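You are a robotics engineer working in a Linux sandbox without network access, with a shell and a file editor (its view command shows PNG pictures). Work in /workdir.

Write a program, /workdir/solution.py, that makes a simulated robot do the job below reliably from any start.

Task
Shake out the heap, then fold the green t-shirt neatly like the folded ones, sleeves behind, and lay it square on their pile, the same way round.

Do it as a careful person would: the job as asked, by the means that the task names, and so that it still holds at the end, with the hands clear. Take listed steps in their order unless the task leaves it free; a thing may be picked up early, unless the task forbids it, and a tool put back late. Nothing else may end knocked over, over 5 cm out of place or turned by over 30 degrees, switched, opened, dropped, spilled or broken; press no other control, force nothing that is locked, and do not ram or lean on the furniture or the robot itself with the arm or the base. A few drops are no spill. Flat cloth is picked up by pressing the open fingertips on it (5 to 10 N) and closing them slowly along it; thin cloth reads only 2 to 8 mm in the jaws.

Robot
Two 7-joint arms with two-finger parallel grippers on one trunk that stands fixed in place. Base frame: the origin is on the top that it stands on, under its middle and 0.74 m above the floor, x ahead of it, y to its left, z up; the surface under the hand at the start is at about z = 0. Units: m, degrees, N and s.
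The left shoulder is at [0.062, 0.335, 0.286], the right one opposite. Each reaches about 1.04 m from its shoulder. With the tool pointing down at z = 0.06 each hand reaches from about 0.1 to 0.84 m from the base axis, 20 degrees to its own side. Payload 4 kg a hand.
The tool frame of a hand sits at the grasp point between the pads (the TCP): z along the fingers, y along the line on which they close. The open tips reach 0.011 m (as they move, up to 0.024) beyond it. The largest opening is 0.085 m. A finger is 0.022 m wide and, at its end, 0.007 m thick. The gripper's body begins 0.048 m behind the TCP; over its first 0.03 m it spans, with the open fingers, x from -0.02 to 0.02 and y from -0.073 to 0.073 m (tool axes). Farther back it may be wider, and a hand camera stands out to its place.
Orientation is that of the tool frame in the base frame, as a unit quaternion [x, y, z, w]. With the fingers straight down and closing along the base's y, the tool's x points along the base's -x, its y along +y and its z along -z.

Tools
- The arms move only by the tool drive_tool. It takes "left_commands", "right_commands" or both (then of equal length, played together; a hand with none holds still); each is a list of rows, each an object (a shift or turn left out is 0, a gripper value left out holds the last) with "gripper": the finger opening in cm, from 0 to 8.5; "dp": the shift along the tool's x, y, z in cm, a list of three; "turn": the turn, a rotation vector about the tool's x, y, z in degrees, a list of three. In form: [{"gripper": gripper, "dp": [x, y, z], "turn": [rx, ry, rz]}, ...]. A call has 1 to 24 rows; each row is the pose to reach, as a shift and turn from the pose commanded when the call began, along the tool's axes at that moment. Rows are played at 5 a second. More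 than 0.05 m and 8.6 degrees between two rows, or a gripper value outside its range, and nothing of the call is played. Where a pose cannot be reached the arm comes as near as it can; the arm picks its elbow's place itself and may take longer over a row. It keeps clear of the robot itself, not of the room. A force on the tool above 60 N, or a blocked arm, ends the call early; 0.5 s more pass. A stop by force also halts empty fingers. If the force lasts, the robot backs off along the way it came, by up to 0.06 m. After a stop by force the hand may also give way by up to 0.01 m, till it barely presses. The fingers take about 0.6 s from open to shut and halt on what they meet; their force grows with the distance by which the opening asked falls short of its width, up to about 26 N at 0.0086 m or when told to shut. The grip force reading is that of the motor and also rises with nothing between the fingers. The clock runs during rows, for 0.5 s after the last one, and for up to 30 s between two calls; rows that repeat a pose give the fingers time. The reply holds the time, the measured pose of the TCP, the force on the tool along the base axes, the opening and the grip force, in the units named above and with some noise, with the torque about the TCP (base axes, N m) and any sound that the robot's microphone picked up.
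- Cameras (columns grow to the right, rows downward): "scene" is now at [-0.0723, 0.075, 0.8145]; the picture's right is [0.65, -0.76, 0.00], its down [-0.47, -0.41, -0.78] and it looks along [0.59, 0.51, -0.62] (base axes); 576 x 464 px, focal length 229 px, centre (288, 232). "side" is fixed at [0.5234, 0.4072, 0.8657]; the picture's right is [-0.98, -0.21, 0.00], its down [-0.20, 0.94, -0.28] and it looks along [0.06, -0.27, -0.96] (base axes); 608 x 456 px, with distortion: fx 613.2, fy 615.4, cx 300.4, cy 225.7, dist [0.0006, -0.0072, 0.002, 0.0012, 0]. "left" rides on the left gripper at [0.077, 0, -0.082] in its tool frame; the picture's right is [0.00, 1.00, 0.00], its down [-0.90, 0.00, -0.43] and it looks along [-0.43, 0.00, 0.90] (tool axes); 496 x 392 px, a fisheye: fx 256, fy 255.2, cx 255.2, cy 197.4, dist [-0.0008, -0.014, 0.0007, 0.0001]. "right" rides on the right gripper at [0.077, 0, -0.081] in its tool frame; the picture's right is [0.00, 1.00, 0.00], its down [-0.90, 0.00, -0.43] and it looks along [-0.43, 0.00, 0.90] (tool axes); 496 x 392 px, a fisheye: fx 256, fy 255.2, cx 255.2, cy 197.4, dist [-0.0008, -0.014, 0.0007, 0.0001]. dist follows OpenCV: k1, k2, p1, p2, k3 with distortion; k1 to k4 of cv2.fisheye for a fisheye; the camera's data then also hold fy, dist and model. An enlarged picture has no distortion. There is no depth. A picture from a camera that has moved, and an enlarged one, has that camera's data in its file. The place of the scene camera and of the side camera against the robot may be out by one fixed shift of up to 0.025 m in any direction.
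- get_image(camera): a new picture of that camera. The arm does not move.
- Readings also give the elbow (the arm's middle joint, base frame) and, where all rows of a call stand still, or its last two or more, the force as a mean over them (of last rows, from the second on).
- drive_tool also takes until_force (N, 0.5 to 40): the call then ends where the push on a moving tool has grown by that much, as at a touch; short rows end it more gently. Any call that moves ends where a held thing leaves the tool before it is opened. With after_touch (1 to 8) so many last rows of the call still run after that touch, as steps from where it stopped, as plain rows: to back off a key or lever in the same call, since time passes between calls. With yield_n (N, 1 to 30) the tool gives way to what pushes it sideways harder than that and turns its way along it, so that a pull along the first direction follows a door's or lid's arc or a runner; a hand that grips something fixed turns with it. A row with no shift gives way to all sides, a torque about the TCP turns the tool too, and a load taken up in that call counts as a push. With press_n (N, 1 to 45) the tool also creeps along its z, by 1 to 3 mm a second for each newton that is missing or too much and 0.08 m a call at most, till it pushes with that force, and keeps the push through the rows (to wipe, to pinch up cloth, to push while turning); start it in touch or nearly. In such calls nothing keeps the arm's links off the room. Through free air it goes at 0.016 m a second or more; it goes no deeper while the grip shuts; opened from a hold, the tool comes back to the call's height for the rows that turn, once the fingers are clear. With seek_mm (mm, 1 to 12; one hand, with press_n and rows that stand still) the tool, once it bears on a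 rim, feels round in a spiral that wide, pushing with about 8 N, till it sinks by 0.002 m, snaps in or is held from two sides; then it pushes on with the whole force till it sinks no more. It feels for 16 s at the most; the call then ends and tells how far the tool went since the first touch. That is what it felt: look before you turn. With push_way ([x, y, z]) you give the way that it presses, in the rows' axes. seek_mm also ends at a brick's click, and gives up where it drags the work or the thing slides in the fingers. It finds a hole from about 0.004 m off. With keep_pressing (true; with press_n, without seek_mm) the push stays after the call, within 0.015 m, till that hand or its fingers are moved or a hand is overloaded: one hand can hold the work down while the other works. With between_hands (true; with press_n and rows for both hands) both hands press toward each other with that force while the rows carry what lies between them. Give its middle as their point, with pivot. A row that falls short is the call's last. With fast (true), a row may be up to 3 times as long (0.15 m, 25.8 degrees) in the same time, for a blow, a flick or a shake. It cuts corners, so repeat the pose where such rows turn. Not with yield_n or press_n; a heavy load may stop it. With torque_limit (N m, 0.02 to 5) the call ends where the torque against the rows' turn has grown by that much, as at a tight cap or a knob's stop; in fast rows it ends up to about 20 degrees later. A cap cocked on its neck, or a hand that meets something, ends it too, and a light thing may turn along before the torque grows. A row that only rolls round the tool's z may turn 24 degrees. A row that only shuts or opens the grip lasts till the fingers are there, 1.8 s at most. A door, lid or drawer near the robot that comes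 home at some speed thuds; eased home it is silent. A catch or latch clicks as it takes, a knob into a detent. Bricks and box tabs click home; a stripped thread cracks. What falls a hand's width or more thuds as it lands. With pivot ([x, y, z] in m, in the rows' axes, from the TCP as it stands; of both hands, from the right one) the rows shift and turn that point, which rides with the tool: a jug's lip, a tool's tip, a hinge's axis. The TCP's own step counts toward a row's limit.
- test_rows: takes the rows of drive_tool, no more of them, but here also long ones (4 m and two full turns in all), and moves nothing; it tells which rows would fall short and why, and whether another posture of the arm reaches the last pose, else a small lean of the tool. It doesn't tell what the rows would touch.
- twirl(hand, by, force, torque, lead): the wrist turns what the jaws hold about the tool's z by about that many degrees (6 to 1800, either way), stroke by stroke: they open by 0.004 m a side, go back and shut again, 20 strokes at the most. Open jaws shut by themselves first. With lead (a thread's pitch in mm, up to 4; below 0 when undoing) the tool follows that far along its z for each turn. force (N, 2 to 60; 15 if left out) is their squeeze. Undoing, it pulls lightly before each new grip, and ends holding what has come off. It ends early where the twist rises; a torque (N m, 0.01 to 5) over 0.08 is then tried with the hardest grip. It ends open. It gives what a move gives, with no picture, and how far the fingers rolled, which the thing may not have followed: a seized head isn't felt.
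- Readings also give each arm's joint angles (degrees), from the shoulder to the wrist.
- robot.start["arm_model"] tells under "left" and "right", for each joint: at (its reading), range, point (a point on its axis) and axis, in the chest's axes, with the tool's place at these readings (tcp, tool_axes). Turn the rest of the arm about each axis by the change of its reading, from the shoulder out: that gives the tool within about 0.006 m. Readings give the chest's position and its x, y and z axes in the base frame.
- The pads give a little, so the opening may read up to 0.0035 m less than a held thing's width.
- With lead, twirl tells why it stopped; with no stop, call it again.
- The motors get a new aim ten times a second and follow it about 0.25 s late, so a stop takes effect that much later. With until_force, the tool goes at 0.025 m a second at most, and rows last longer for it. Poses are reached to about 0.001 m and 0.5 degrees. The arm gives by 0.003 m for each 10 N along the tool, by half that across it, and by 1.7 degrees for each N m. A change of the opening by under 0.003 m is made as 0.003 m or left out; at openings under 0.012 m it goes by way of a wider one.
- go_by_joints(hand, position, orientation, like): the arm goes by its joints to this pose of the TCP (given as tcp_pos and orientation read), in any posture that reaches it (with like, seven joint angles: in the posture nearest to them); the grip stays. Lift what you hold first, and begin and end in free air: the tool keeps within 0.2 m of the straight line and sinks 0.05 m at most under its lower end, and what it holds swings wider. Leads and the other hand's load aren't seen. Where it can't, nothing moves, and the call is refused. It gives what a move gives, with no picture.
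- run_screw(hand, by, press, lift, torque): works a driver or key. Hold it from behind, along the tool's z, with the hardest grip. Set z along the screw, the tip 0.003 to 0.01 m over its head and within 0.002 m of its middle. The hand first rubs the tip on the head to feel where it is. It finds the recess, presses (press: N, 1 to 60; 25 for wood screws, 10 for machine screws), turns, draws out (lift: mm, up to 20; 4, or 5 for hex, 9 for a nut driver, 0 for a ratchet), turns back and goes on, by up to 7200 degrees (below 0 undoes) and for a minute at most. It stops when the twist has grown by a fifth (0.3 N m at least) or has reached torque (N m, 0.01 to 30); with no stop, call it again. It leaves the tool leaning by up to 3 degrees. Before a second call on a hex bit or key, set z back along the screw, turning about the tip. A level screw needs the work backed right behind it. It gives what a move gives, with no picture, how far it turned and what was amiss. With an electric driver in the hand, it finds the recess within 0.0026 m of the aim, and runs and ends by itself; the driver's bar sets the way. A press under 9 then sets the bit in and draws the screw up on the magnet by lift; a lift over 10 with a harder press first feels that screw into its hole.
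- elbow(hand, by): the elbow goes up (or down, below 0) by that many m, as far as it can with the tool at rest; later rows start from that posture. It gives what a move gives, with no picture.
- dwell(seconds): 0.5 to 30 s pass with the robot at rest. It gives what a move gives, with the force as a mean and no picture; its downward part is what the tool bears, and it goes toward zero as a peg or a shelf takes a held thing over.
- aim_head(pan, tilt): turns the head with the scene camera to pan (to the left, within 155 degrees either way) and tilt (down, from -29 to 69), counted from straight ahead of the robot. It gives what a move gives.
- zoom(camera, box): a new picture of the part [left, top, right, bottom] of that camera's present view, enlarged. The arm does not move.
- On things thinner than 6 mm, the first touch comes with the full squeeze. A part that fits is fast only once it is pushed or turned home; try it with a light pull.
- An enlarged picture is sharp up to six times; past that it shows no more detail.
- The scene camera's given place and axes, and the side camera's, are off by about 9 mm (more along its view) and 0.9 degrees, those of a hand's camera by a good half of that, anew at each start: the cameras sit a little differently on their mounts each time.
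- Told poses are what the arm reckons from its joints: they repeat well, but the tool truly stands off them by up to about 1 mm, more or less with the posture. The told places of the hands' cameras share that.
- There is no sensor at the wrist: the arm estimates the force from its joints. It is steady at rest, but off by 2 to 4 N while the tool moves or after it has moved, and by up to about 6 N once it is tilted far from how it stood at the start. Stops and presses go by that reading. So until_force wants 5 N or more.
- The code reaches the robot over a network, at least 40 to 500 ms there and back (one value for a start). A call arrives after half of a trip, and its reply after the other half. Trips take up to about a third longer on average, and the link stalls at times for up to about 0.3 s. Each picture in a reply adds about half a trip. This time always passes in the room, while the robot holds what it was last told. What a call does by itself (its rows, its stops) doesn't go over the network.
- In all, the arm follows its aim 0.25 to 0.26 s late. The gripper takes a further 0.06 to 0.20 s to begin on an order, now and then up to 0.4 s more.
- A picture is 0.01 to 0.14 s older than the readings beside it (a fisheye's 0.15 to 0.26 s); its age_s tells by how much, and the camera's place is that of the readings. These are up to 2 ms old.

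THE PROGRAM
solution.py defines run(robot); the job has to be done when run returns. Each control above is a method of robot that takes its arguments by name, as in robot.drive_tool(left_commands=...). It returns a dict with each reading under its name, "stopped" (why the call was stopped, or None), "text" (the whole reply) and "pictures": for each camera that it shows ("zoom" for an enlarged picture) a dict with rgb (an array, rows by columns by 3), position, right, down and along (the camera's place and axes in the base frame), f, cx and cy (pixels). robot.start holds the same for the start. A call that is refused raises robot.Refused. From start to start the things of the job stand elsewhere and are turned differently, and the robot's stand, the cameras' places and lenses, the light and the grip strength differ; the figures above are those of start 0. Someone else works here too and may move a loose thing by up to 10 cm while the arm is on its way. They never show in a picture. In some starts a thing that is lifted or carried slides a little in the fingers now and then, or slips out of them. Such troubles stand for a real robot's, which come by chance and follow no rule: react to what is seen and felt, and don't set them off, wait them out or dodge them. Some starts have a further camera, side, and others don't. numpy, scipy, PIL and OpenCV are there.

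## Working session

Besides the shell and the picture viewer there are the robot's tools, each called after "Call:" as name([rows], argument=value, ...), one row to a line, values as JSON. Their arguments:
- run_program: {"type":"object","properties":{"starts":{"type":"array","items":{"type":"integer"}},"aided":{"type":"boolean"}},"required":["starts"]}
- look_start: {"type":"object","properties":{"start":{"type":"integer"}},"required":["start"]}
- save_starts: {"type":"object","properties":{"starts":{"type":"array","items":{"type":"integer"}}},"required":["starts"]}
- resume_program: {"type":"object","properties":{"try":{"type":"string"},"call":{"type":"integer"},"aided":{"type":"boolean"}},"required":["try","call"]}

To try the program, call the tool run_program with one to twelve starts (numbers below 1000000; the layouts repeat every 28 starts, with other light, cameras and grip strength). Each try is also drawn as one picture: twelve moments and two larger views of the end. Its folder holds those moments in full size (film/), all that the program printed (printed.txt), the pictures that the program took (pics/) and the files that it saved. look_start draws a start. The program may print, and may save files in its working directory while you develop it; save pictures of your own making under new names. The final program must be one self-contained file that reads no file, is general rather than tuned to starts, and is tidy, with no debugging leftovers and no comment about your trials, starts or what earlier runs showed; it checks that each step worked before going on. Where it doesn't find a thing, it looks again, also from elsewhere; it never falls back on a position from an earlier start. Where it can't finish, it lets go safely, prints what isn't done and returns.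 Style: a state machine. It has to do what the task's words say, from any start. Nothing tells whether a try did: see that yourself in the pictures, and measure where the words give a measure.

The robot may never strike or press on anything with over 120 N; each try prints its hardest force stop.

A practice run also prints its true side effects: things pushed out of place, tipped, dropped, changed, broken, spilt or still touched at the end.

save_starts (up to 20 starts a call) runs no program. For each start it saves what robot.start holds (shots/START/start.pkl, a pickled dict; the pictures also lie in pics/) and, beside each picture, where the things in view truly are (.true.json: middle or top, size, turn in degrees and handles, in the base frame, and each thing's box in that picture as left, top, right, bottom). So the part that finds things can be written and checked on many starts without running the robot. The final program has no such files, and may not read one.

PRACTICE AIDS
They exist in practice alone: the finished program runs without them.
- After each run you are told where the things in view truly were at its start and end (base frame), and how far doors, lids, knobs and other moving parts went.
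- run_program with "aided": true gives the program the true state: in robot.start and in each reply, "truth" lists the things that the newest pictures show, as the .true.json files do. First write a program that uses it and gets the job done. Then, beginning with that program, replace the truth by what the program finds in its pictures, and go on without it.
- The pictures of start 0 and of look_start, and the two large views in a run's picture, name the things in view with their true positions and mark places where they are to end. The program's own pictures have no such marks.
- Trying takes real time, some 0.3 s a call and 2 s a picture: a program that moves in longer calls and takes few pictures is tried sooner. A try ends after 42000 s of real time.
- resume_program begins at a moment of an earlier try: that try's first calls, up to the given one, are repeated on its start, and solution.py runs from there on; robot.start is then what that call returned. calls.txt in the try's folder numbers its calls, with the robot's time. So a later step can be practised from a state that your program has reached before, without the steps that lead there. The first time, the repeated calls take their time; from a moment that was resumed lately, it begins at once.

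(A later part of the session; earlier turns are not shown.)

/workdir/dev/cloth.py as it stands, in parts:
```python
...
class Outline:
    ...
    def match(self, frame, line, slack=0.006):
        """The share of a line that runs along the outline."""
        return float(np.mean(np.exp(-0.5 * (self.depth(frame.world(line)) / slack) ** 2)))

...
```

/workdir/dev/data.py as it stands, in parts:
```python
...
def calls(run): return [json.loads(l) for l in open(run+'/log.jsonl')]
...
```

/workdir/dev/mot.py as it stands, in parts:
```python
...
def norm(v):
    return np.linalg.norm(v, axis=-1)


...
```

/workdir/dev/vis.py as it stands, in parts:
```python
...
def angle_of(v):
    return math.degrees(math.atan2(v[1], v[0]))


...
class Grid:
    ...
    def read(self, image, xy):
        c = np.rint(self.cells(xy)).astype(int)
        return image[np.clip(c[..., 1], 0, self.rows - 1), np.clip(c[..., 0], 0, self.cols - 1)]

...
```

View /workdir/view/a.jpg

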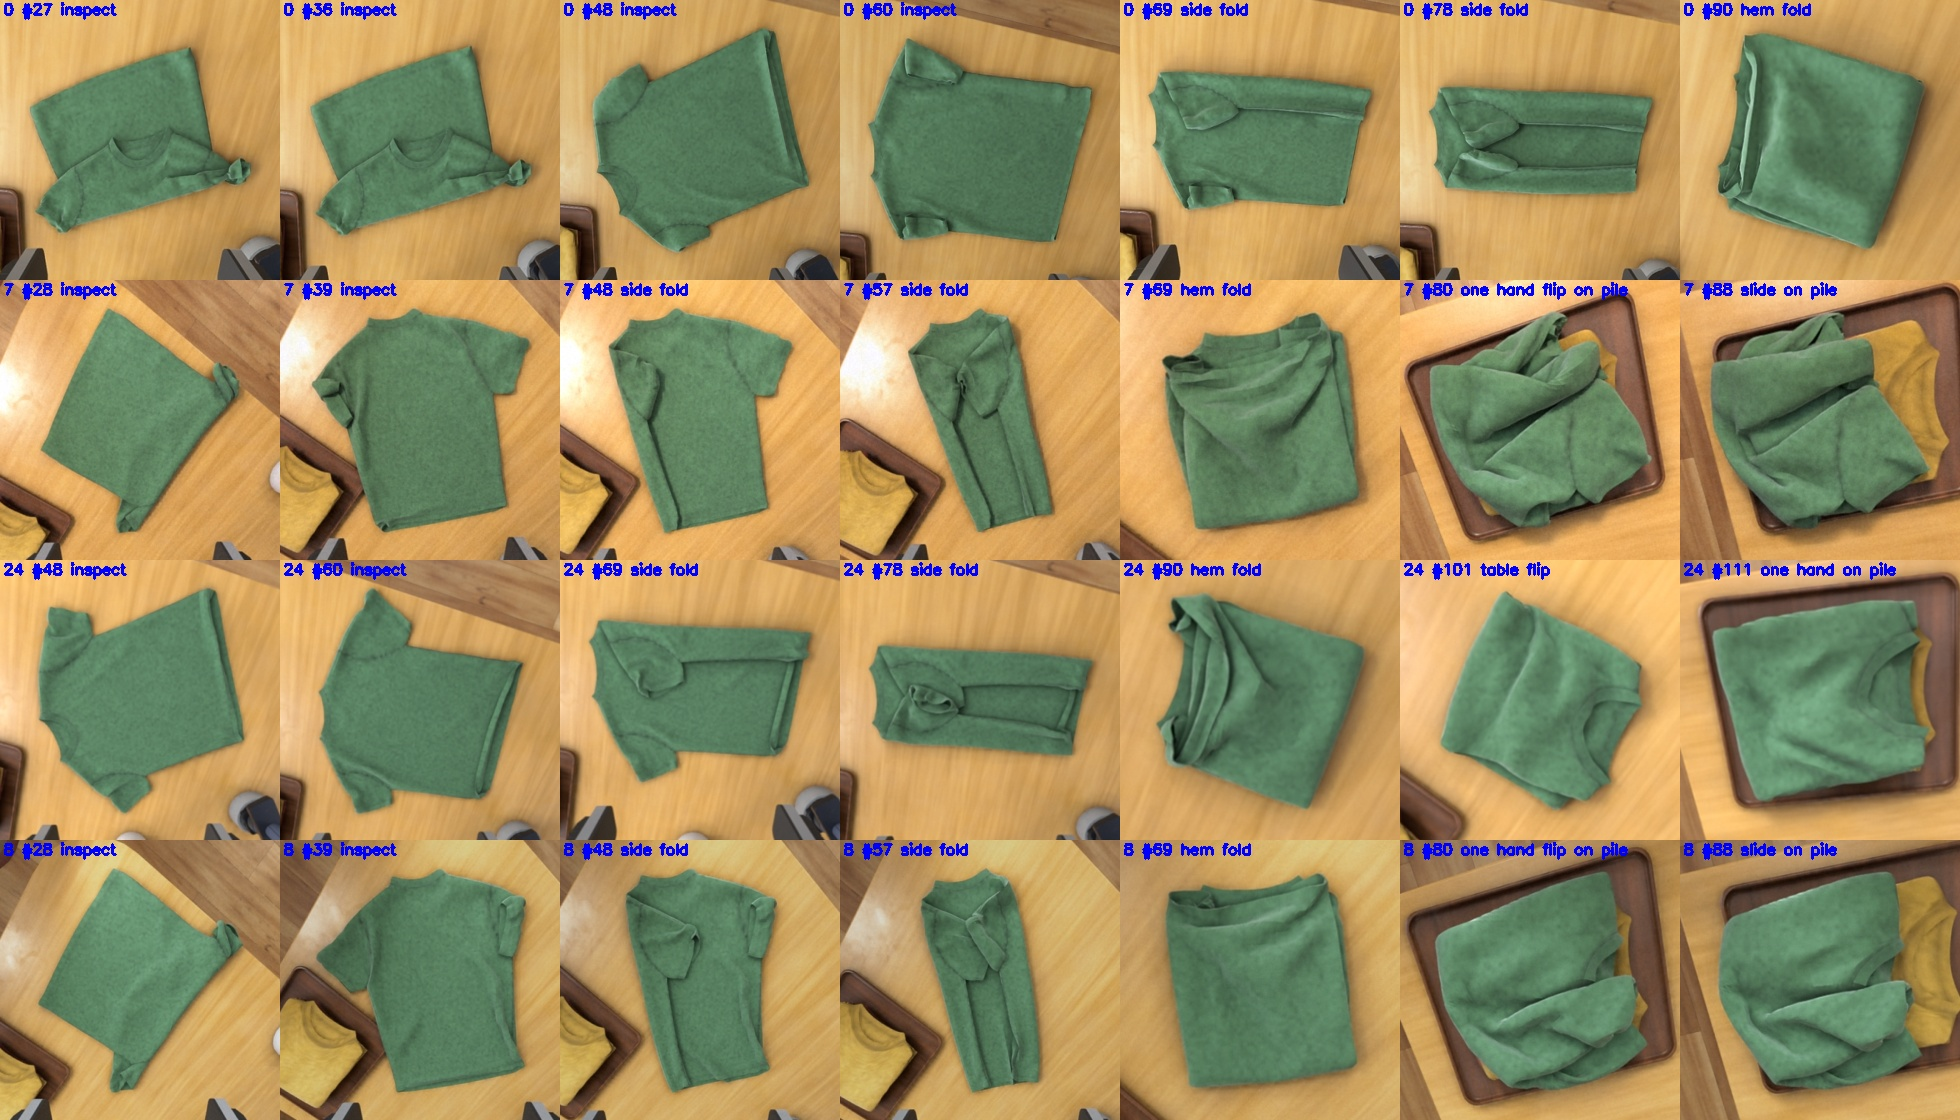

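View /workdir/view/b.jpg

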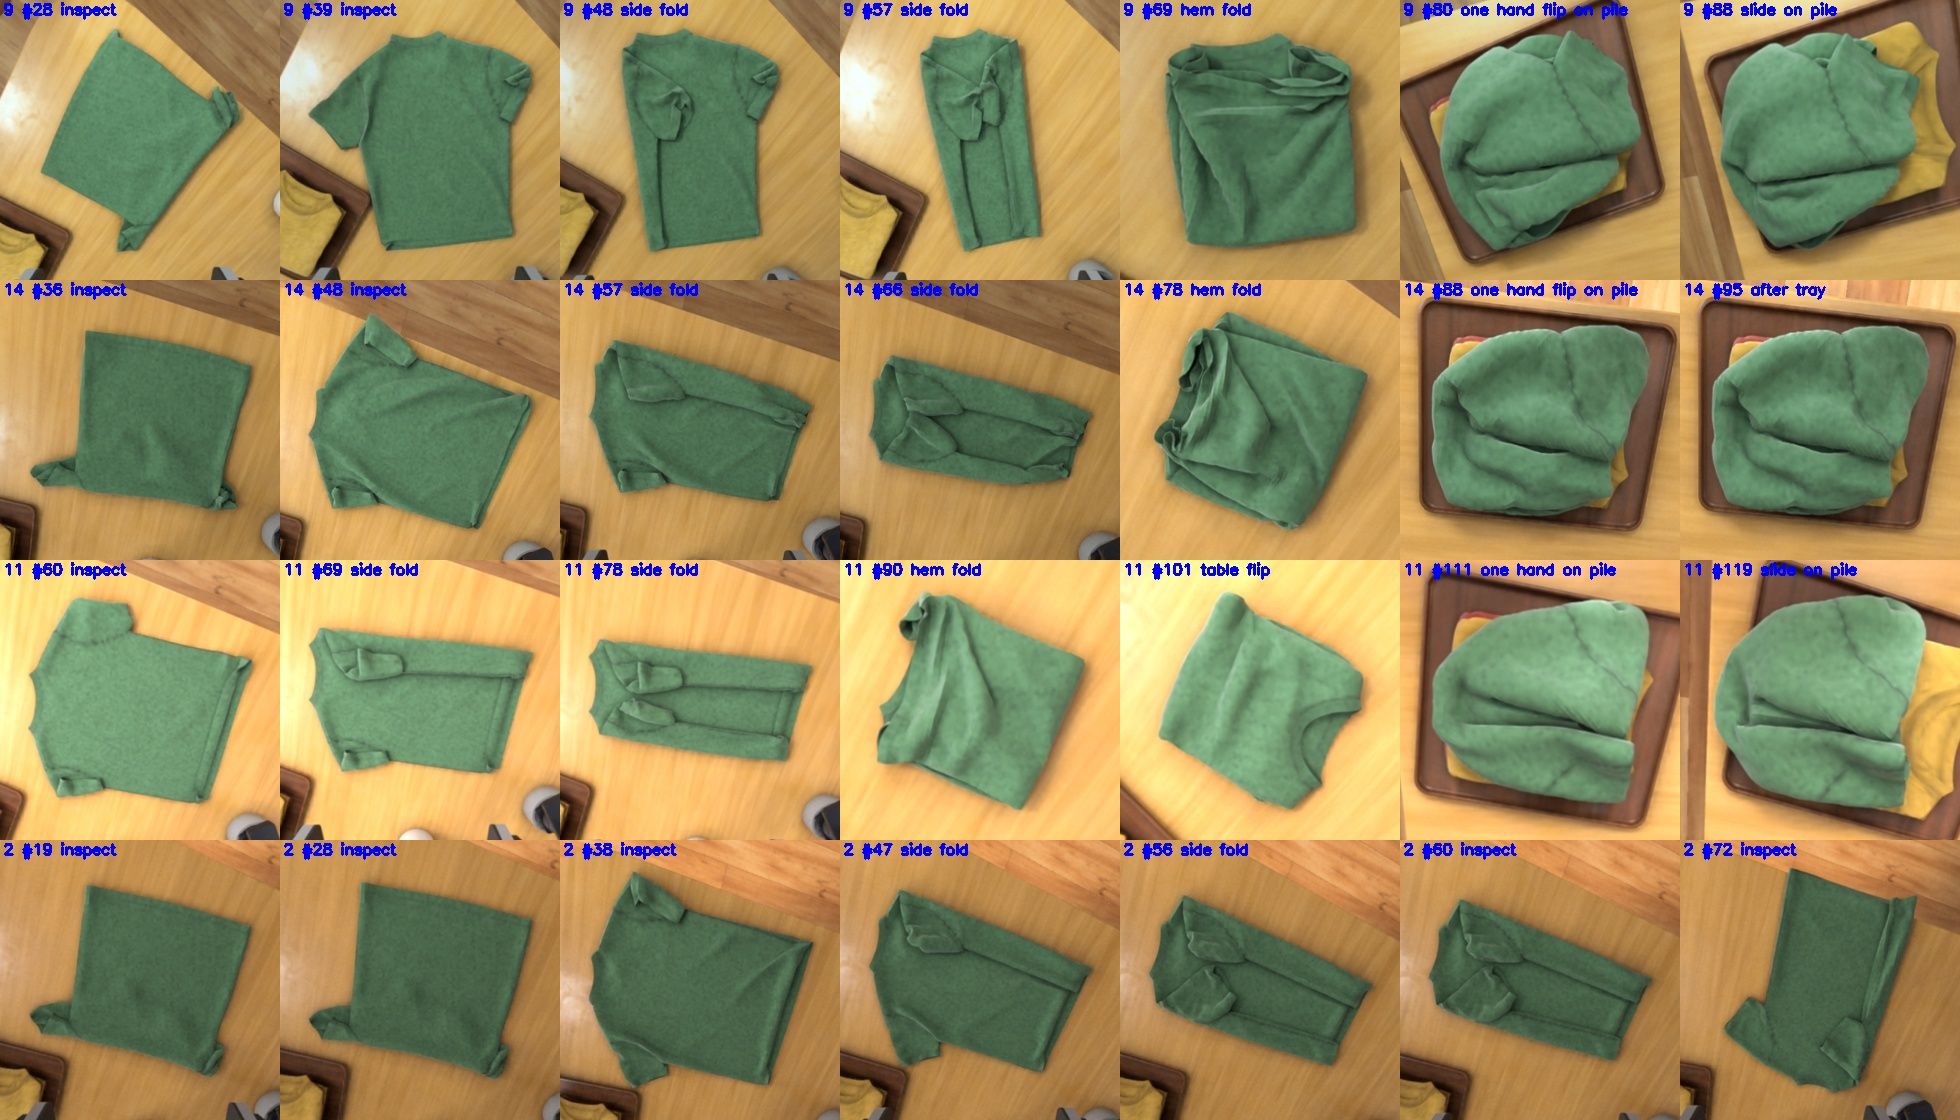

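View /workdir/view/c.jpg

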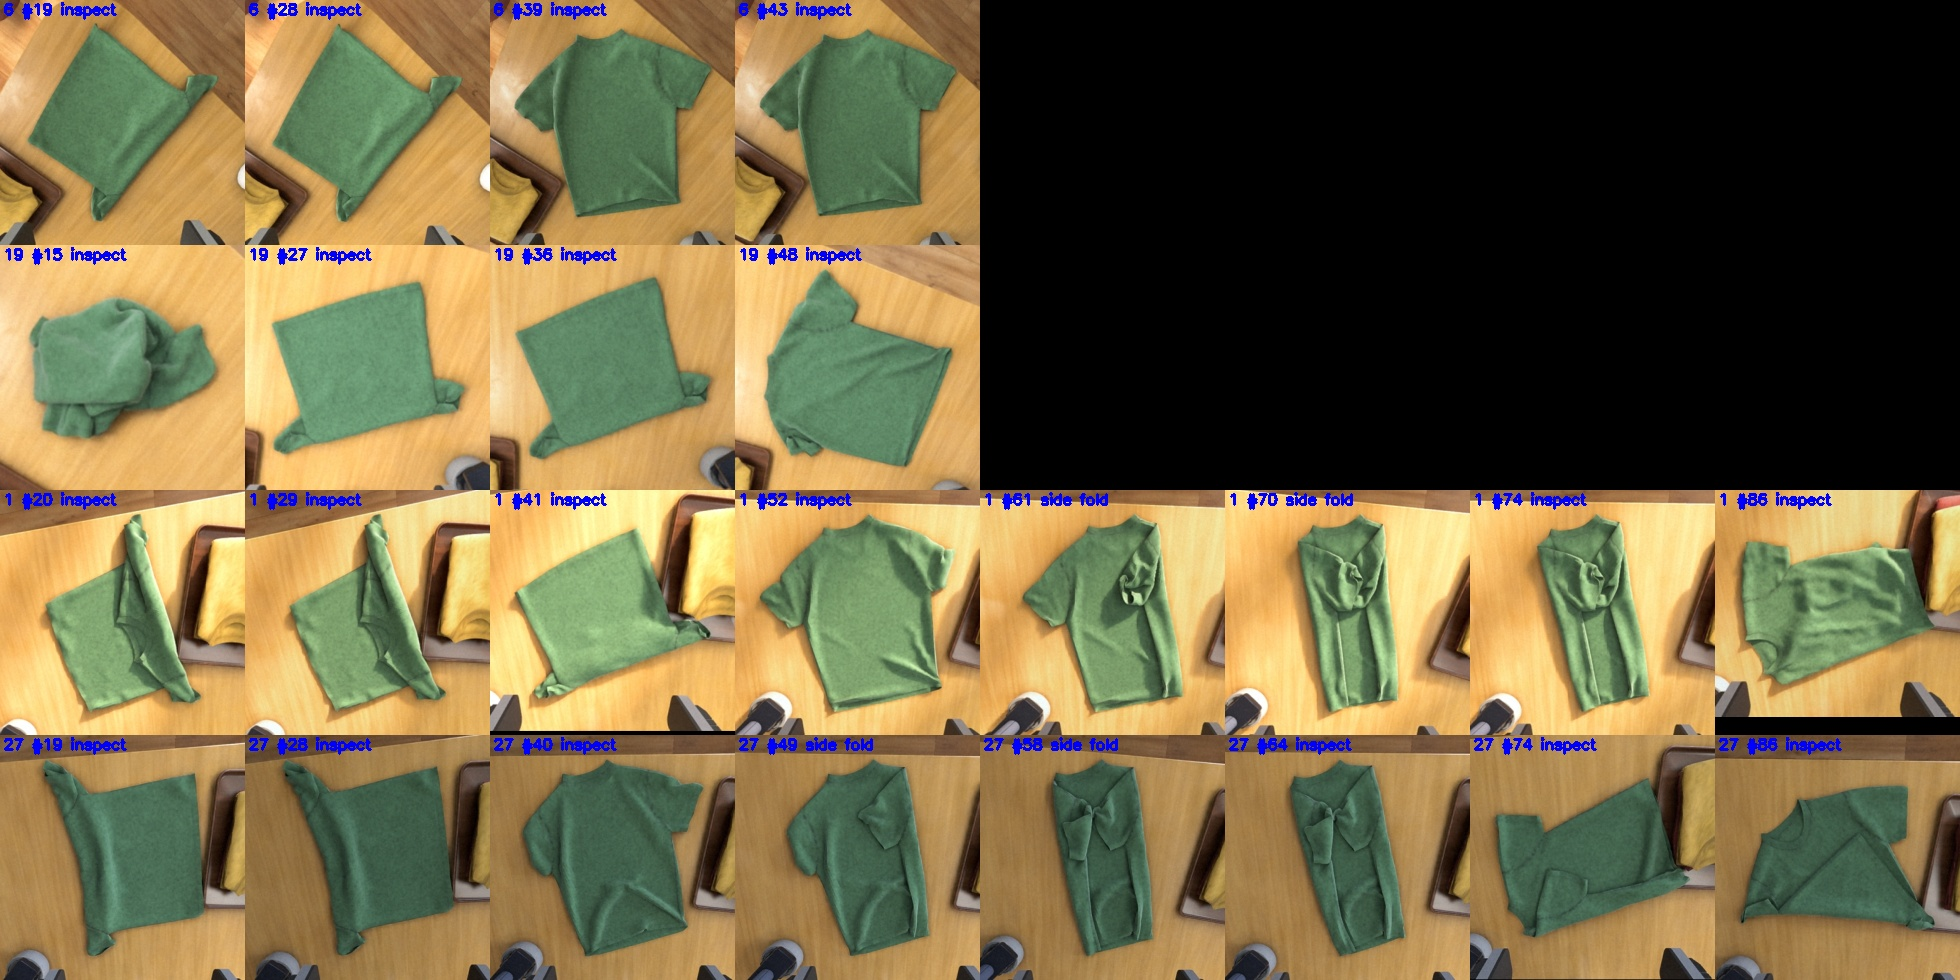

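```bash
cd /workdir; cat > dev/why.py <<'EOF'
from data import *
run=sys.argv[1]
for s in sys.argv[2:]:
    d=f'runs/{run}_start{s}'; L={c['n']:c for c in calls(d)}; T=open(d+'/debug.txt').read().split('\n'); n=0
    for k,l in enumerate(T):
        m=re.match(r'  #(\d+) ',l)
        if m: n=int(m.group(1))
        if l.startswith('FAILED'):
            print('==',s,n,l[:100]); 
            for x in T[k-3:k]: print('   ',x.strip()[:150])
            t=L[n]['rep']['text']; print('    TEXT',' | '.join(x for x in t.split('\n') if not re.match(r'^(left|right)[_ ](tcp|ori|force|mom|grip|fing|joint a|elbow|mean|joints allow)|^clock|^chest|^head|^truth',x))[:420])
EOF
python3 dev/why.py 011 6 0 2 1 19 27
```

```text
== 6 40 FAILED fold_sides the right arm fell short
    #40 drive_tool real 17 clock 103.7  {'fast': True}
    l 8 [0.3755, 0.1061, 0.1552] F [-1.5, 0.2, -0.8] w 0.032 0.0 [35, 21, 1, 111, 0, 47, 12]
    r 8 [0.6266, -0.0912, 0.1652] F [2.7, 1.5, 0.3] w 0.045 0.2 [175, -70, 93, 59, 71, 97, -100]
    TEXT right hand out of reach, approached as far as the arm can: row 7 (row 7: joint 1 at its end (1 is at the shoulder); short by 0.034 m and 3.0 degrees)
== 6 44 FAILED fold_sides the right arm fell short
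    #44 drive_tool real 12 clock 110.4  {'fast': True}
    l 8 [0.3745, 0.1018, 0.1529] F [-0.7, -0.3, -0.1] w 0.033 0.1 [35, 21, 0, 111, 0, 46, 11]
    r 8 [0.6259, -0.0901, 0.1661] F [2.0, 0.3, 1.8] w 0.044 0.0 [175, -70, 93, 59, 71, 97, -99]
    TEXT right hand out of reach, approached as far as the arm can: row 7 (row 7: joint 1 at its end (1 is at the shoulder); short by 0.032 m and 3.0 degrees)
== 6 46 FAILED inspect the left arm fell short
    #46 drive_tool real 3 clock 112.3  {'fast': True}
    l 8 [0.3744, 0.1021, 0.1849] F [-0.9, -1.6, -0.8] w 0.05 0.0 [35, 19, 0, 108, 0, 53, 11]
    r 8 [0.626, -0.0916, 0.1763] F [1.4, 0.7, 1.4] w 0.05 0.0 [175, -68, 95, 59, 68, 96, -99]
    TEXT right hand out of reach, approached as far as the arm can: row 1 (row 1: joint 1 at its end (1 is at the shoulder); short by 0.008 m and 0.0 degrees)
== 0 96 FAILED stack the left arm fell short
    #95 get_image real 5 clock None
    #96 drive_tool real 119 clock 205.5
    l 14 [0.3454, 0.5813, 0.0899] F [0.7, -0.9, 0.1] w 0.004 25.4 [-175, -64, -89, 115, -66, 79, 57]
    TEXT left hand out of reach, approached as far as the arm can: row 12 (row 12: joint 1 at its end (1 is at the shoulder); short by 0.011 m and 0.0 degrees)
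== 2 35 FAILED spread the left arm fell short
    #35 drive_tool real 173 clock 98.7
    l 21 [0.2308, 0.1242, 0.0779] F [-0.1, -0.4, -0.2] w 0.003 27.4 [175, -54, 95, 138, 68, 61, -86]
    r 21 [0.4446, -0.0738, 0.0633] F [1.4, -0.7, -0.2] w 0.002 28.2 [44, 38, 16, 102, -15, 40, 120]
    TEXT left hand out of reach, approached as far as the arm can: row 17 (row 17: joint 1 at its end (1 is at the shoulder); short by 0.019 m and 0.0 degrees)
== 2 57 FAILED fold_hem the left arm fell short
    #57 drive_tool real 12 clock 143.9  {'fast': True}
    l 8 [0.2637, 0.0675, 0.1733] F [0.4, 0.1, 0.4] w 0.036 0.1 [175, -35, 92, 126, 52, 61, -72]
    r 8 [0.3816, -0.05, 0.1522] F [0.0, -2.1, 1.1] w 0.036 0.1 [51, 27, 29, 106, -34, 55, -44]
    TEXT left hand out of reach, approached as far as the arm can: row 7 (row 7: joint 1 at its end (1 is at the shoulder); short by 0.024 m and 1.0 degrees)
== 2 76 FAILED shake_out the left arm fell short
    #76 drive_tool real 177 clock 191.4
    l 18 [0.644, 0.1726, 0.3445] F [0.2, -1.0, -0.8] w 0.003 27.4 [175, -57, 90, 37, 69, 113, 26]
    r 18 [0.4752, -0.0951, 0.3469] F [1.6, -1.2, -0.4] w 0.003 27.7 [56, 26, 45, 71, -18, 89, -34]
    TEXT left hand out of reach, approached as far as the arm can: row 15 (row 15: joint 1 at its end (1 is at the shoulder); short by 0.013 m and 2.0 degrees)
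== 1 71 FAILED fold_hem the left arm fell short
    #71 drive_tool real 13 clock 164.0  {'fast': True}
    l 11 [0.3249, -0.1047, 0.1951] F [-0.5, 1.0, -0.4] w 0.036 0.0 [52, 34, -14, 80, 12, 68, -43]
    r 11 [0.2005, -0.1528, 0.1824] F [1.5, 2.2, -2.4] w 0.036 0.0 [0, 5, -25, 133, -23, 51, 129]
    TEXT left hand out of reach, approached as far as the arm can: row 9 (row 9: the arm would meet the other arm; short by 0.062 m and 3.0 degrees)
== 19 49 FAILED fold_sides the left arm fell short
    #49 drive_tool real 11 clock 119.9  {'fast': True}
    l 8 [0.6181, 0.0807, 0.1697] F [0.2, 1.3, 0.3] w 0.044 0.1 [175, -70, 92, 61, 71, 96, -105]
    r 8 [0.3846, -0.1047, 0.1525] F [-0.6, -2.0, 1.0] w 0.032 0.1 [44, 22, 12, 109, -5, 48, 22]
    TEXT left hand out of reach, approached as far as the arm can: row 7 (row 7: joint 1 at its end (1 is at the shoulder); short by 0.023 m and 4.0 degrees)
== 19 51 FAILED inspect the left arm fell short
    #51 drive_tool real 3 clock 122.0  {'fast': True}
    l 8 [0.6186, 0.0822, 0.173] F [0.1, 2.3, 0.6] w 0.05 0.0 [175, -68, 95, 61, 68, 94, -104]
    r 8 [0.3846, -0.1054, 0.1842] F [0.9, -0.2, -0.4] w 0.05 0.0 [43, 19, 12, 107, -5, 53, 22]
    TEXT left hand out of reach, approached as far as the arm can: row 1 (row 1: joint 1 at its end (1 is at the shoulder); short by 0.011 m and 1.0 degrees)
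== 19 53 FAILED inspect the left arm fell short
    #53 drive_tool real 3 clock 123.7  {'fast': True}
    l 8 [0.6193, 0.0834, 0.1759] F [0.6, 2.3, -0.9] w 0.05 0.1 [175, -68, 95, 61, 68, 95, -104]
    r 8 [0.3845, -0.1055, 0.1845] F [1.7, -0.4, 0.2] w 0.05 0.0 [43, 19, 12, 107, -5, 53, 22]
    TEXT left hand out of reach, approached as far as the arm can: row 1 (row 1: joint 1 at its end (1 is at the shoulder); short by 0.008 m and 1.0 degrees)
== 27 61 FAILED fold_hem the right hand holds no cloth
    #61 drive_tool real 169 clock 158.1  {'press_n': 7}
    l 4 [0.1806, -0.1508, 0.0263] F [-1.1, -2.5, 7.2] w 0.002 32.6 [63, 50, -33, 101, 60, 47, -100]
    r 4 [0.3353, -0.2274, 0.0275] F [0.9, 0.5, 7.4] w 0.0 17.0 [9, 35, 1, 128, -26, 27, -16]
    TEXT 
== 27 71 FAILED spread stopped in row 19 (right hand): the force on the tool passed its limit at 108 N (the r
    #71 drive_tool real 186 clock 190.0 stopped in row 19 (right hand): the force on the tool passed its limit at 108 N (the readings are from after the s
    l 21 [0.1513, -0.0652, 0.0481] F [1.7, -2.3, -1.0] w 0.004 32.6 [52, 41, -35, 112, 38, 38, -84]
    r 21 [0.5106, -0.2699, 0.0699] F [-1.1, -0.4, 1.2] w 0.004 33.0 [0, 36, -10, 105, 11, 36, 135]
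    TEXT stops so far: 1, the hardest at 108 N | stopped in row 19 (right hand): the force on the tool passed its limit at 108 N (the readings are from after the stop); the commanded pose is now the measured one
```

```bash
cd /workdir; sed -n '/STATE tray/,$p' runs/011_start24/debug.txt | cut -c1-190 | head -22; sed -n '/STATE tray/,$p' runs/011_start14/debug.txt | cut -c1-160 | head -12
```

```text
STATE tray 216.3
headings {'left': (42.2017865706986, 45.0, False)}
  #89 drive_tool real 10 clock 219.2  {'fast': True} 
        l 5 [0.4325, 0.5406, 0.1578] F [0.2, -0.3, -0.7] w 0.028 0.0 [-17, 28, 6, 99, 9, 57, -27]
  #90 drive_tool real 21 clock 222.2   
        l 7 [0.4329, 0.5406, 0.0283] F [0.1, -0.2, 1.5] w 0.006 33.5 [-17, 42, 7, 106, 9, 37, -30]
TRAY {'name': 'laundry tray', 'centre': [0.326, 0.647, 0.007], 'size': [0.25, 0.3, 0.014], 'yaw': -135.0, 'tilt': 0, 'foot_top_z': [0.0, 0.014]}
  #91 drive_tool real 24 clock 225.2   
        l 11 [0.4843, 0.3458, 0.0285] F [-3.0, 1.3, 1.6] w 0.006 33.1 [7, 43, 5, 102, 5, 43, -52]
  #92 get_image real 4 clock None   
TRAY {'name': 'laundry tray', 'centre': [0.378, 0.453, 0.007], 'size': [0.25, 0.3, 0.014], 'yaw': -135.0, 'tilt': 0, 'foot_top_z': [0.0, 0.014]} {'name': 'folde
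  #93 drive_tool real 79 clock 231.4   
```

```bash
cd /workdir; cat > dev/jh.py <<'EOF'
from data import *
run,s,h=sys.argv[1:4]; lo,hi=map(int,sys.argv[4:6])
sh=np.array([0.06,0.33 if h=='left' else -0.33])
for c in calls(f'runs/{run}_start{s}'):
    r=c['rep']
    if lo<=c['n']<=hi and h+'_tcp_pos' in r and (h+'_commands' in c['kw'] or c['name']=='go_by_joints'):
        p=np.array(r[h+'_tcp_pos']); z=Rot.from_quat(r[h+'_orientation']).apply([0,0,1]); w=p-0.309*z
        print(c['n'],'tcp',p.round(2),'wrist r %.2f az %4.0f h %.2f'%(np.linalg.norm(w[:2]-sh),angle_of(w[:2]-sh),w[2]-0.286),[int(a) for a in r[h+'_joint angles']],np.round(r[h+'_elbow'],2))
EOF
python3 dev/jh.py 011 6 right 0 40; echo; python3 dev/jh.py 011 19 left 24 49; echo;  python3 dev/jh.py 011 2 left 14 35
```

```text
1 tcp [ 0.41 -0.3   0.42] wrist r 0.25 az    7 h 0.43 [-1, -9, -6, 96, 0, 72, -5] [-0.01 -0.33  0.7 ]
2 tcp [ 0.41 -0.3   0.42] wrist r 0.25 az    7 h 0.43 [-1, -9, -6, 96, 0, 72, -5] [-0.01 -0.33  0.7 ]
3 tcp [ 0.34 -0.46  0.36] wrist r 0.31 az  -25 h 0.39 [-11, 0, 13, 96, 0, 84, 25] [ 0.05 -0.33  0.71]
6 tcp [ 0.34 -0.46  0.36] wrist r 0.31 az  -25 h 0.39 [-11, 0, 13, 96, 0, 84, 25] [ 0.05 -0.33  0.71]
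8 tcp [ 0.64 -0.24  0.15] wrist r 0.60 az    2 h 0.17 [29, 61, 71, 66, -66, 96, -129] [ 0.39 -0.15  0.48]
9 tcp [ 0.64 -0.24  0.03] wrist r 0.60 az    2 h 0.05 [30, 70, 67, 72, -72, 86, -123] [ 0.41 -0.14  0.42]
10 tcp [ 0.64 -0.23  0.03] wrist r 0.60 az    2 h 0.04 [30, 71, 66, 73, -73, 85, -122] [ 0.41 -0.14  0.42]
11 tcp [ 0.68 -0.35  0.35] wrist r 0.60 az   -3 h 0.37 [12, 51, 68, 32, -56, 109, -157] [ 0.39 -0.27  0.54]
12 tcp [ 0.68 -0.43  0.35] wrist r 0.60 az  -10 h 0.38 [7, 50, 70, 34, -54, 106, -149] [ 0.39 -0.3   0.55]
13 tcp [ 0.68 -0.43  0.35] wrist r 0.60 az   -9 h 0.37 [8, 50, 71, 34, -54, 106, -150] [ 0.39 -0.29  0.55]
14 tcp [ 0.33 -0.43  0.04] wrist r 0.29 az  -20 h 0.06 [25, 47, 67, 136, -69, 47, -82] [ 0.35 -0.2   0.56]
17 tcp [ 0.33 -0.43  0.08] wrist r 0.28 az  -20 h 0.10 [30, 41, 75, 136, -58, 49, -89] [ 0.31 -0.19  0.6 ]
18 tcp [ 0.34 -0.46  0.36] wrist r 0.31 az  -25 h 0.39 [87, 4, 120, 98, -3, 84, 33] [ 0.08 -0.29  0.7 ]
24 tcp [ 0.34 -0.46  0.36] wrist r 0.31 az  -25 h 0.39 [91, 4, 124, 98, -3, 84, 33] [ 0.08 -0.29  0.7 ]
27 tcp [ 0.34 -0.46  0.36] wrist r 0.31 az  -24 h 0.39 [91, 4, 123, 97, -2, 84, 32] [ 0.07 -0.3   0.7 ]
29 tcp [ 0.63 -0.33  0.15] wrist r 0.57 az    0 h 0.18 [149, -55, 117, 74, 48, 77, 61] [ 0.37 -0.49  0.53]
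30 tcp [ 0.63 -0.33  0.03] wrist r 0.57 az    1 h 0.05 [151, -64, 123, 81, 56, 64, 56] [ 0.4  -0.5   0.47]
31 tcp [ 0.63 -0.33  0.03] wrist r 0.57 az    0 h 0.05 [151, -65, 124, 81, 57, 64, 56] [ 0.4  -0.5   0.47]
32 tcp [ 0.45 -0.46  0.47] wrist r 0.41 az  -18 h 0.49 [120, -23, 110, 60, 23, 109, 40] [ 0.15 -0.46  0.68]
33 tcp [ 0.45 -0.46  0.47] wrist r 0.41 az  -18 h 0.50 [119, -23, 111, 60, 22, 109, 40] [ 0.15 -0.46  0.67]
34 tcp [ 0.14 -0.1   0.03] wrist r 0.25 az   70 h 0.06 [113, 43, 63, 144, -73, 40, 51] [-0.05 -0.06  0.59]
37 tcp [ 0.14 -0.09  0.07] wrist r 0.24 az   71 h 0.10 [121, 35, 72, 143, -61, 39, 40] [-0.06 -0.11  0.63]
38 tcp [ 0.34 -0.46  0.36] wrist r 0.31 az  -25 h 0.39 [131, 1, 161, 97, 0, 84, 30] [ 0.06 -0.31  0.71]
40 tcp [ 0.63 -0.09  0.17] wrist r 0.62 az   23 h 0.19 [175, -70, 93, 59, 71, 97, -100] [ 0.45 -0.35  0.43]

25 tcp [0.33 0.39 0.07] wrist r 0.28 az   13 h 0.09 [-16, 22, -3, 136, 4, 21, 32] [0.21 0.38 0.67]
26 tcp [0.34 0.17 0.43] wrist r 0.28 az  -31 h 0.45 [0, -4, -27, 88, -2, 88, 3] [0.03 0.34 0.7 ]
28 tcp [0.37 0.12 0.42] wrist r 0.38 az  -34 h 0.44 [-10, 17, -63, 75, 15, 96, 96] [0.18 0.36 0.69]
30 tcp [0.36 0.1  0.42] wrist r 0.38 az  -38 h 0.44 [94, 17, 80, 78, -18, 98, -91] [0.06 0.19 0.68]
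32 tcp [0.31 0.54 0.39] wrist r 0.29 az   41 h 0.41 [86, -52, 47, 96, 48, 115, -67] [0.04 0.66 0.54]
35 tcp [0.31 0.15 0.43] wrist r 0.27 az  -36 h 0.45 [127, -24, 57, 91, 24, 95, -31] [0.17 0.46 0.67]
37 tcp [0.54 0.21 0.15] wrist r 0.49 az  -14 h 0.18 [153, -68, 87, 91, 67, 91, 40] [0.41 0.5  0.45]
38 tcp [0.54 0.21 0.03] wrist r 0.49 az  -14 h 0.05 [153, -78, 96, 98, 79, 81, 36] [0.43 0.5  0.38]
39 tcp [0.54 0.21 0.03] wrist r 0.49 az  -14 h 0.05 [153, -78, 97, 98, 79, 81, 36] [0.43 0.5  0.38]
40 tcp [0.43 0.34 0.44] wrist r 0.37 az    2 h 0.47 [123, -32, 79, 73, 34, 109, 47] [0.19 0.51 0.64]
41 tcp [0.47 0.44 0.47] wrist r 0.42 az   15 h 0.50 [124, -31, 94, 57, 35, 115, 27] [0.19 0.5  0.65]
42 tcp [0.47 0.44 0.47] wrist r 0.42 az   15 h 0.50 [124, -31, 94, 57, 35, 115, 27] [0.19 0.5  0.65]
43 tcp [0.17 0.08 0.03] wrist r 0.28 az  -67 h 0.05 [91, 33, 34, 138, -56, 22, 31] [0.06 0.1  0.63]
46 tcp [0.16 0.07 0.07] wrist r 0.28 az  -68 h 0.10 [102, 27, 45, 136, -42, 30, 17] [0.02 0.13 0.66]
47 tcp [0.35 0.18 0.43] wrist r 0.29 az  -28 h 0.45 [121, -20, 65, 89, 22, 93, -26] [0.14 0.45 0.68]
49 tcp [0.62 0.08 0.17] wrist r 0.61 az  -24 h 0.19 [175, -70, 92, 61, 71, 96, -105] [0.45 0.35 0.43]

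14 tcp [0.45 0.41 0.03] wrist r 0.40 az   12 h 0.05 [-18, 38, -8, 115, 12, 28, 70] [0.3  0.42 0.62]
17 tcp [0.44 0.42 0.07] wrist r 0.39 az   13 h 0.09 [-20, 32, -10, 114, 11, 34, 72] [0.27 0.41 0.64]
18 tcp [0.37 0.19 0.43] wrist r 0.30 az  -24 h 0.45 [-3, -1, -25, 85, 0, 88, 2] [0.05 0.34 0.71]
20 tcp [0.4  0.18 0.42] wrist r 0.37 az  -24 h 0.44 [-23, 17, -66, 76, 15, 96, 96] [0.16 0.39 0.69]
22 tcp [0.39 0.15 0.42] wrist r 0.37 az  -29 h 0.44 [86, 15, 77, 79, -14, 96, -94] [0.08 0.21 0.69]
24 tcp [0.25 0.53 0.39] wrist r 0.24 az   48 h 0.41 [77, -53, 39, 102, 42, 117, -76] [-0.01  0.66  0.54]
27 tcp [0.33 0.2  0.43] wrist r 0.26 az  -27 h 0.45 [118, -26, 54, 92, 26, 97, -34] [0.16 0.49 0.66]
29 tcp [0.59 0.19 0.15] wrist r 0.55 az  -15 h 0.18 [159, -72, 85, 79, 73, 97, 65] [0.44 0.46 0.42]
30 tcp [0.59 0.19 0.03] wrist r 0.55 az  -15 h 0.05 [158, -83, 92, 85, 82, 88, 62] [0.45 0.47 0.34]
31 tcp [0.59 0.19 0.03] wrist r 0.55 az  -15 h 0.05 [158, -83, 92, 85, 83, 88, 62] [0.45 0.47 0.34]
32 tcp [0.49 0.34 0.44] wrist r 0.42 az    2 h 0.46 [134, -35, 87, 65, 38, 110, 70] [0.24 0.49 0.63]
33 tcp [0.48 0.42 0.47] wrist r 0.43 az   12 h 0.50 [129, -30, 102, 54, 32, 114, 29] [0.2  0.48 0.65]
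34 tcp [0.48 0.42 0.47] wrist r 0.43 az   12 h 0.50 [129, -29, 103, 54, 32, 114, 29] [0.2  0.48 0.65]
35 tcp [0.23 0.12 0.08] wrist r 0.27 az  -50 h 0.10 [175, -54, 95, 138, 68, 61, -86] [0.4  0.34 0.53]
```

```bash
cd /workdir; cat dev/kin.py; python3 - <<'EOF'
import pickle, numpy as np
s=pickle.load(open('shots/0/start.pkl','rb'))
for h in ('left','right'):
    m=s['arm_model'][h]
    print(h, type(m), m if not isinstance(m,dict) else {k:v for k,v in m.items()})
EOF
python3 dev/jh.py 011 0 left 84 96; python3 dev/jh.py 011 27 right 66 72
```

```text
import numpy as np, pickle
from scipy.spatial.transform import Rotation as Rot
from scipy.optimize import least_squares
class Arm:
    def __init__(s, m, chest=(0,0,0.2857)):
        s.at=np.array(m['at']); s.pt=np.array(m['point'])+chest; s.ax=np.array(m['axis']); s.ax/=np.linalg.norm(s.ax,axis=1)[:,None]
        s.tcp=np.array(m['tcp'])+chest; s.R=np.array(m['tool_axes']).T; s.rng=np.array(m['range'])
    def fk(s,q):
        R=np.eye(3); t=np.zeros(3); pts=[]; axs=[]
        for i in range(7):
            pts.append(R@s.pt[i]+t); axs.append(R@s.ax[i])
            Ri=Rot.from_rotvec(s.ax[i]*np.radians(q[i]-s.at[i])).as_matrix()
            t=t+R@(s.pt[i]-Ri@s.pt[i]); R=R@Ri
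        return R@s.tcp+t, R@s.R, np.array(pts), np.array(axs)
if __name__=='__main__':
    np.set_printoptions(precision=3,suppress=True)
    s=pickle.load(open('shots/6/start.pkl','rb'))
    for h in ('left','right'):
        a=Arm(s['arm_model'][h])
        for q in ([0]*7,[0,20,0,80,0,80,0],[30,20,0,80,0,80,0],[0,20,0,80,0,80,30]):
            p,R,pts,ax=a.fk(q); print(h,q,p,'x',R[:,0],'z',R[:,2])
        print(a.fk([0]*7)[2],a.fk([0]*7)[3])
    for i in range(28):
        s=pickle.load(open(f'shots/{i}/start.pkl','rb')); print(i,s['left_joint angles'],s['right_joint angles'])
left <class 'dict'> {'at': [18.31, 20.41, 56.59, 84.31, -17.0, 84.29, -141.63], 'range': [[-175.0, 175.0], [-126.0, 126.0], [-175.0, 175.0], [2.0, 145.0], [-175.0, 175.0], [-117.0, 117.0], [-175.0, 175.0]], 'point': [[0.06, 0.33, -0.1283], [0.0617, 0.3351, 0.0], [0.1334, 0.3181, 0.1972], [0.2066, 0.2901, 0.3925], [0.3731, 0.4137, 0.3702], [0.456, 0.4789, 0.3598], [0.4563, 0.4789, 0.1924]], 'axis': [[0.0, 0.0, -1.0], [0.3142, 0.9494, 0.0], [0.3311, -0.1096, 0.9372], [-0.5697, 0.7685, 0.2912], [0.7813, 0.6164, -0.0981], [-0.6193, 0.7851, 0.0002], [0.0009, 0.001, -1.0]], 'slides': [False, False, False, False, False, False, False], 'tcp': [0.4564, 0.479, 0.0503], 'tool_axes': [[-1.0, 0.0017, -0.0009], [0.0017, 1.0, 0.001], [0.0009, 0.001, -1.0]]}
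right <class 'dict'> {'at': [46.94, 37.99, 0.74, 59.25, -0.5, 82.68, 133.77], 'range': [[-175.0, 175.0], [-126.0, 126.0], [-175.0, 175.0], [2.0, 145.0], [-175.0, 175.0], [-117.0, 117.0], [-175.0, 175.0]], 'point': [[0.06, -0.33, -0.1283], [0.0639, -0.3337, 0.0], [0.157, -0.2434, 0.1658], [0.2408, -0.1444, 0.3316], [0.3791, 0.0095, 0.3053], [0.4515, 0.0856, 0.2919], [0.4515, 0.086, 0.1245]], 'axis': [[0.0, 0.0, 1.0], [-0.7306, 0.6828, 0.0], [-0.4203, -0.4497, -0.7881], [-0.7236, 0.6902, -0.0079], [-0.6854, -0.7172, 0.126], [-0.7229, 0.691, 0.0008], [-0.0004, -0.0016, 1.0]], 'slides': [False, False, False, False, False, False, False], 'tcp': [0.4516, 0.0862, -0.0176], 'tool_axes': [[-1.0, -0.0011, -0.0004], [-0.0011, 1.0, 0.0016], [0.0004, 0.0016, -1.0]]}
85 tcp [0.5  0.26 0.08] wrist r 0.38 az   -4 h 0.09 [-148, -37, -135, 117, -61, 40, 93] [0.27 0.18 0.62]
86 tcp [0.35 0.5  0.39] wrist r 0.30 az   32 h 0.41 [-134, -20, -72, 92, -23, 87, 30] [0.16 0.21 0.68]
89 tcp [0.44 0.16 0.39] wrist r 0.38 az  -24 h 0.41 [-103, -32, -82, 81, -37, 96, 38] [0.1  0.1  0.64]
91 tcp [0.43 0.05 0.15] wrist r 0.46 az  -41 h 0.17 [-99, -54, -99, 95, -50, 74, 46] [ 0.1  -0.01  0.53]
92 tcp [0.43 0.05 0.04] wrist r 0.46 az  -41 h 0.06 [-102, -63, -109, 101, -62, 63, 53] [ 0.13 -0.04  0.47]
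93 tcp [0.43 0.05 0.03] wrist r 0.46 az  -41 h 0.05 [-102, -64, -109, 101, -63, 62, 53] [ 0.13 -0.05  0.46]
94 tcp [0.54 0.43 0.33] wrist r 0.49 az   11 h 0.35 [-156, -48, -88, 68, -50, 105, 0] [0.35 0.19 0.56]
96 tcp [0.35 0.58 0.09] wrist r 0.38 az   41 h 0.11 [-175, -64, -89, 115, -66, 79, 57] [0.44 0.29 0.46]
66 tcp [ 0.19 -0.14  0.03] wrist r 0.30 az   56 h 0.05 [53, 32, -3, 133, 5, 25, -2] [ 0.2  -0.15  0.64]
67 tcp [ 0.19 -0.14  0.03] wrist r 0.30 az   56 h 0.05 [53, 33, -3, 134, 5, 24, -2] [ 0.2  -0.15  0.64]
68 tcp [ 0.46 -0.15  0.44] wrist r 0.44 az   25 h 0.47 [22, 18, -3, 59, 1, 102, 67] [ 0.18 -0.29  0.69]
69 tcp [0.7  0.09 0.47] wrist r 0.57 az   33 h 0.42 [30, 40, -9, 32, 8, 68, 116] [ 0.3  -0.2   0.61]
70 tcp [0.7  0.09 0.48] wrist r 0.56 az   33 h 0.43 [29, 39, -10, 32, 8, 67, 116] [ 0.29 -0.2   0.61]
71 tcp [ 0.51 -0.27  0.07] wrist r 0.44 az    8 h 0.09 [0, 36, -10, 105, 11, 36, 135] [ 0.31 -0.34  0.62]
72 tcp [ 0.51 -0.27  0.07] wrist r 0.44 az    8 h 0.09 [0, 36, -10, 104, 10, 37, 135] [ 0.31 -0.34  0.62]
```

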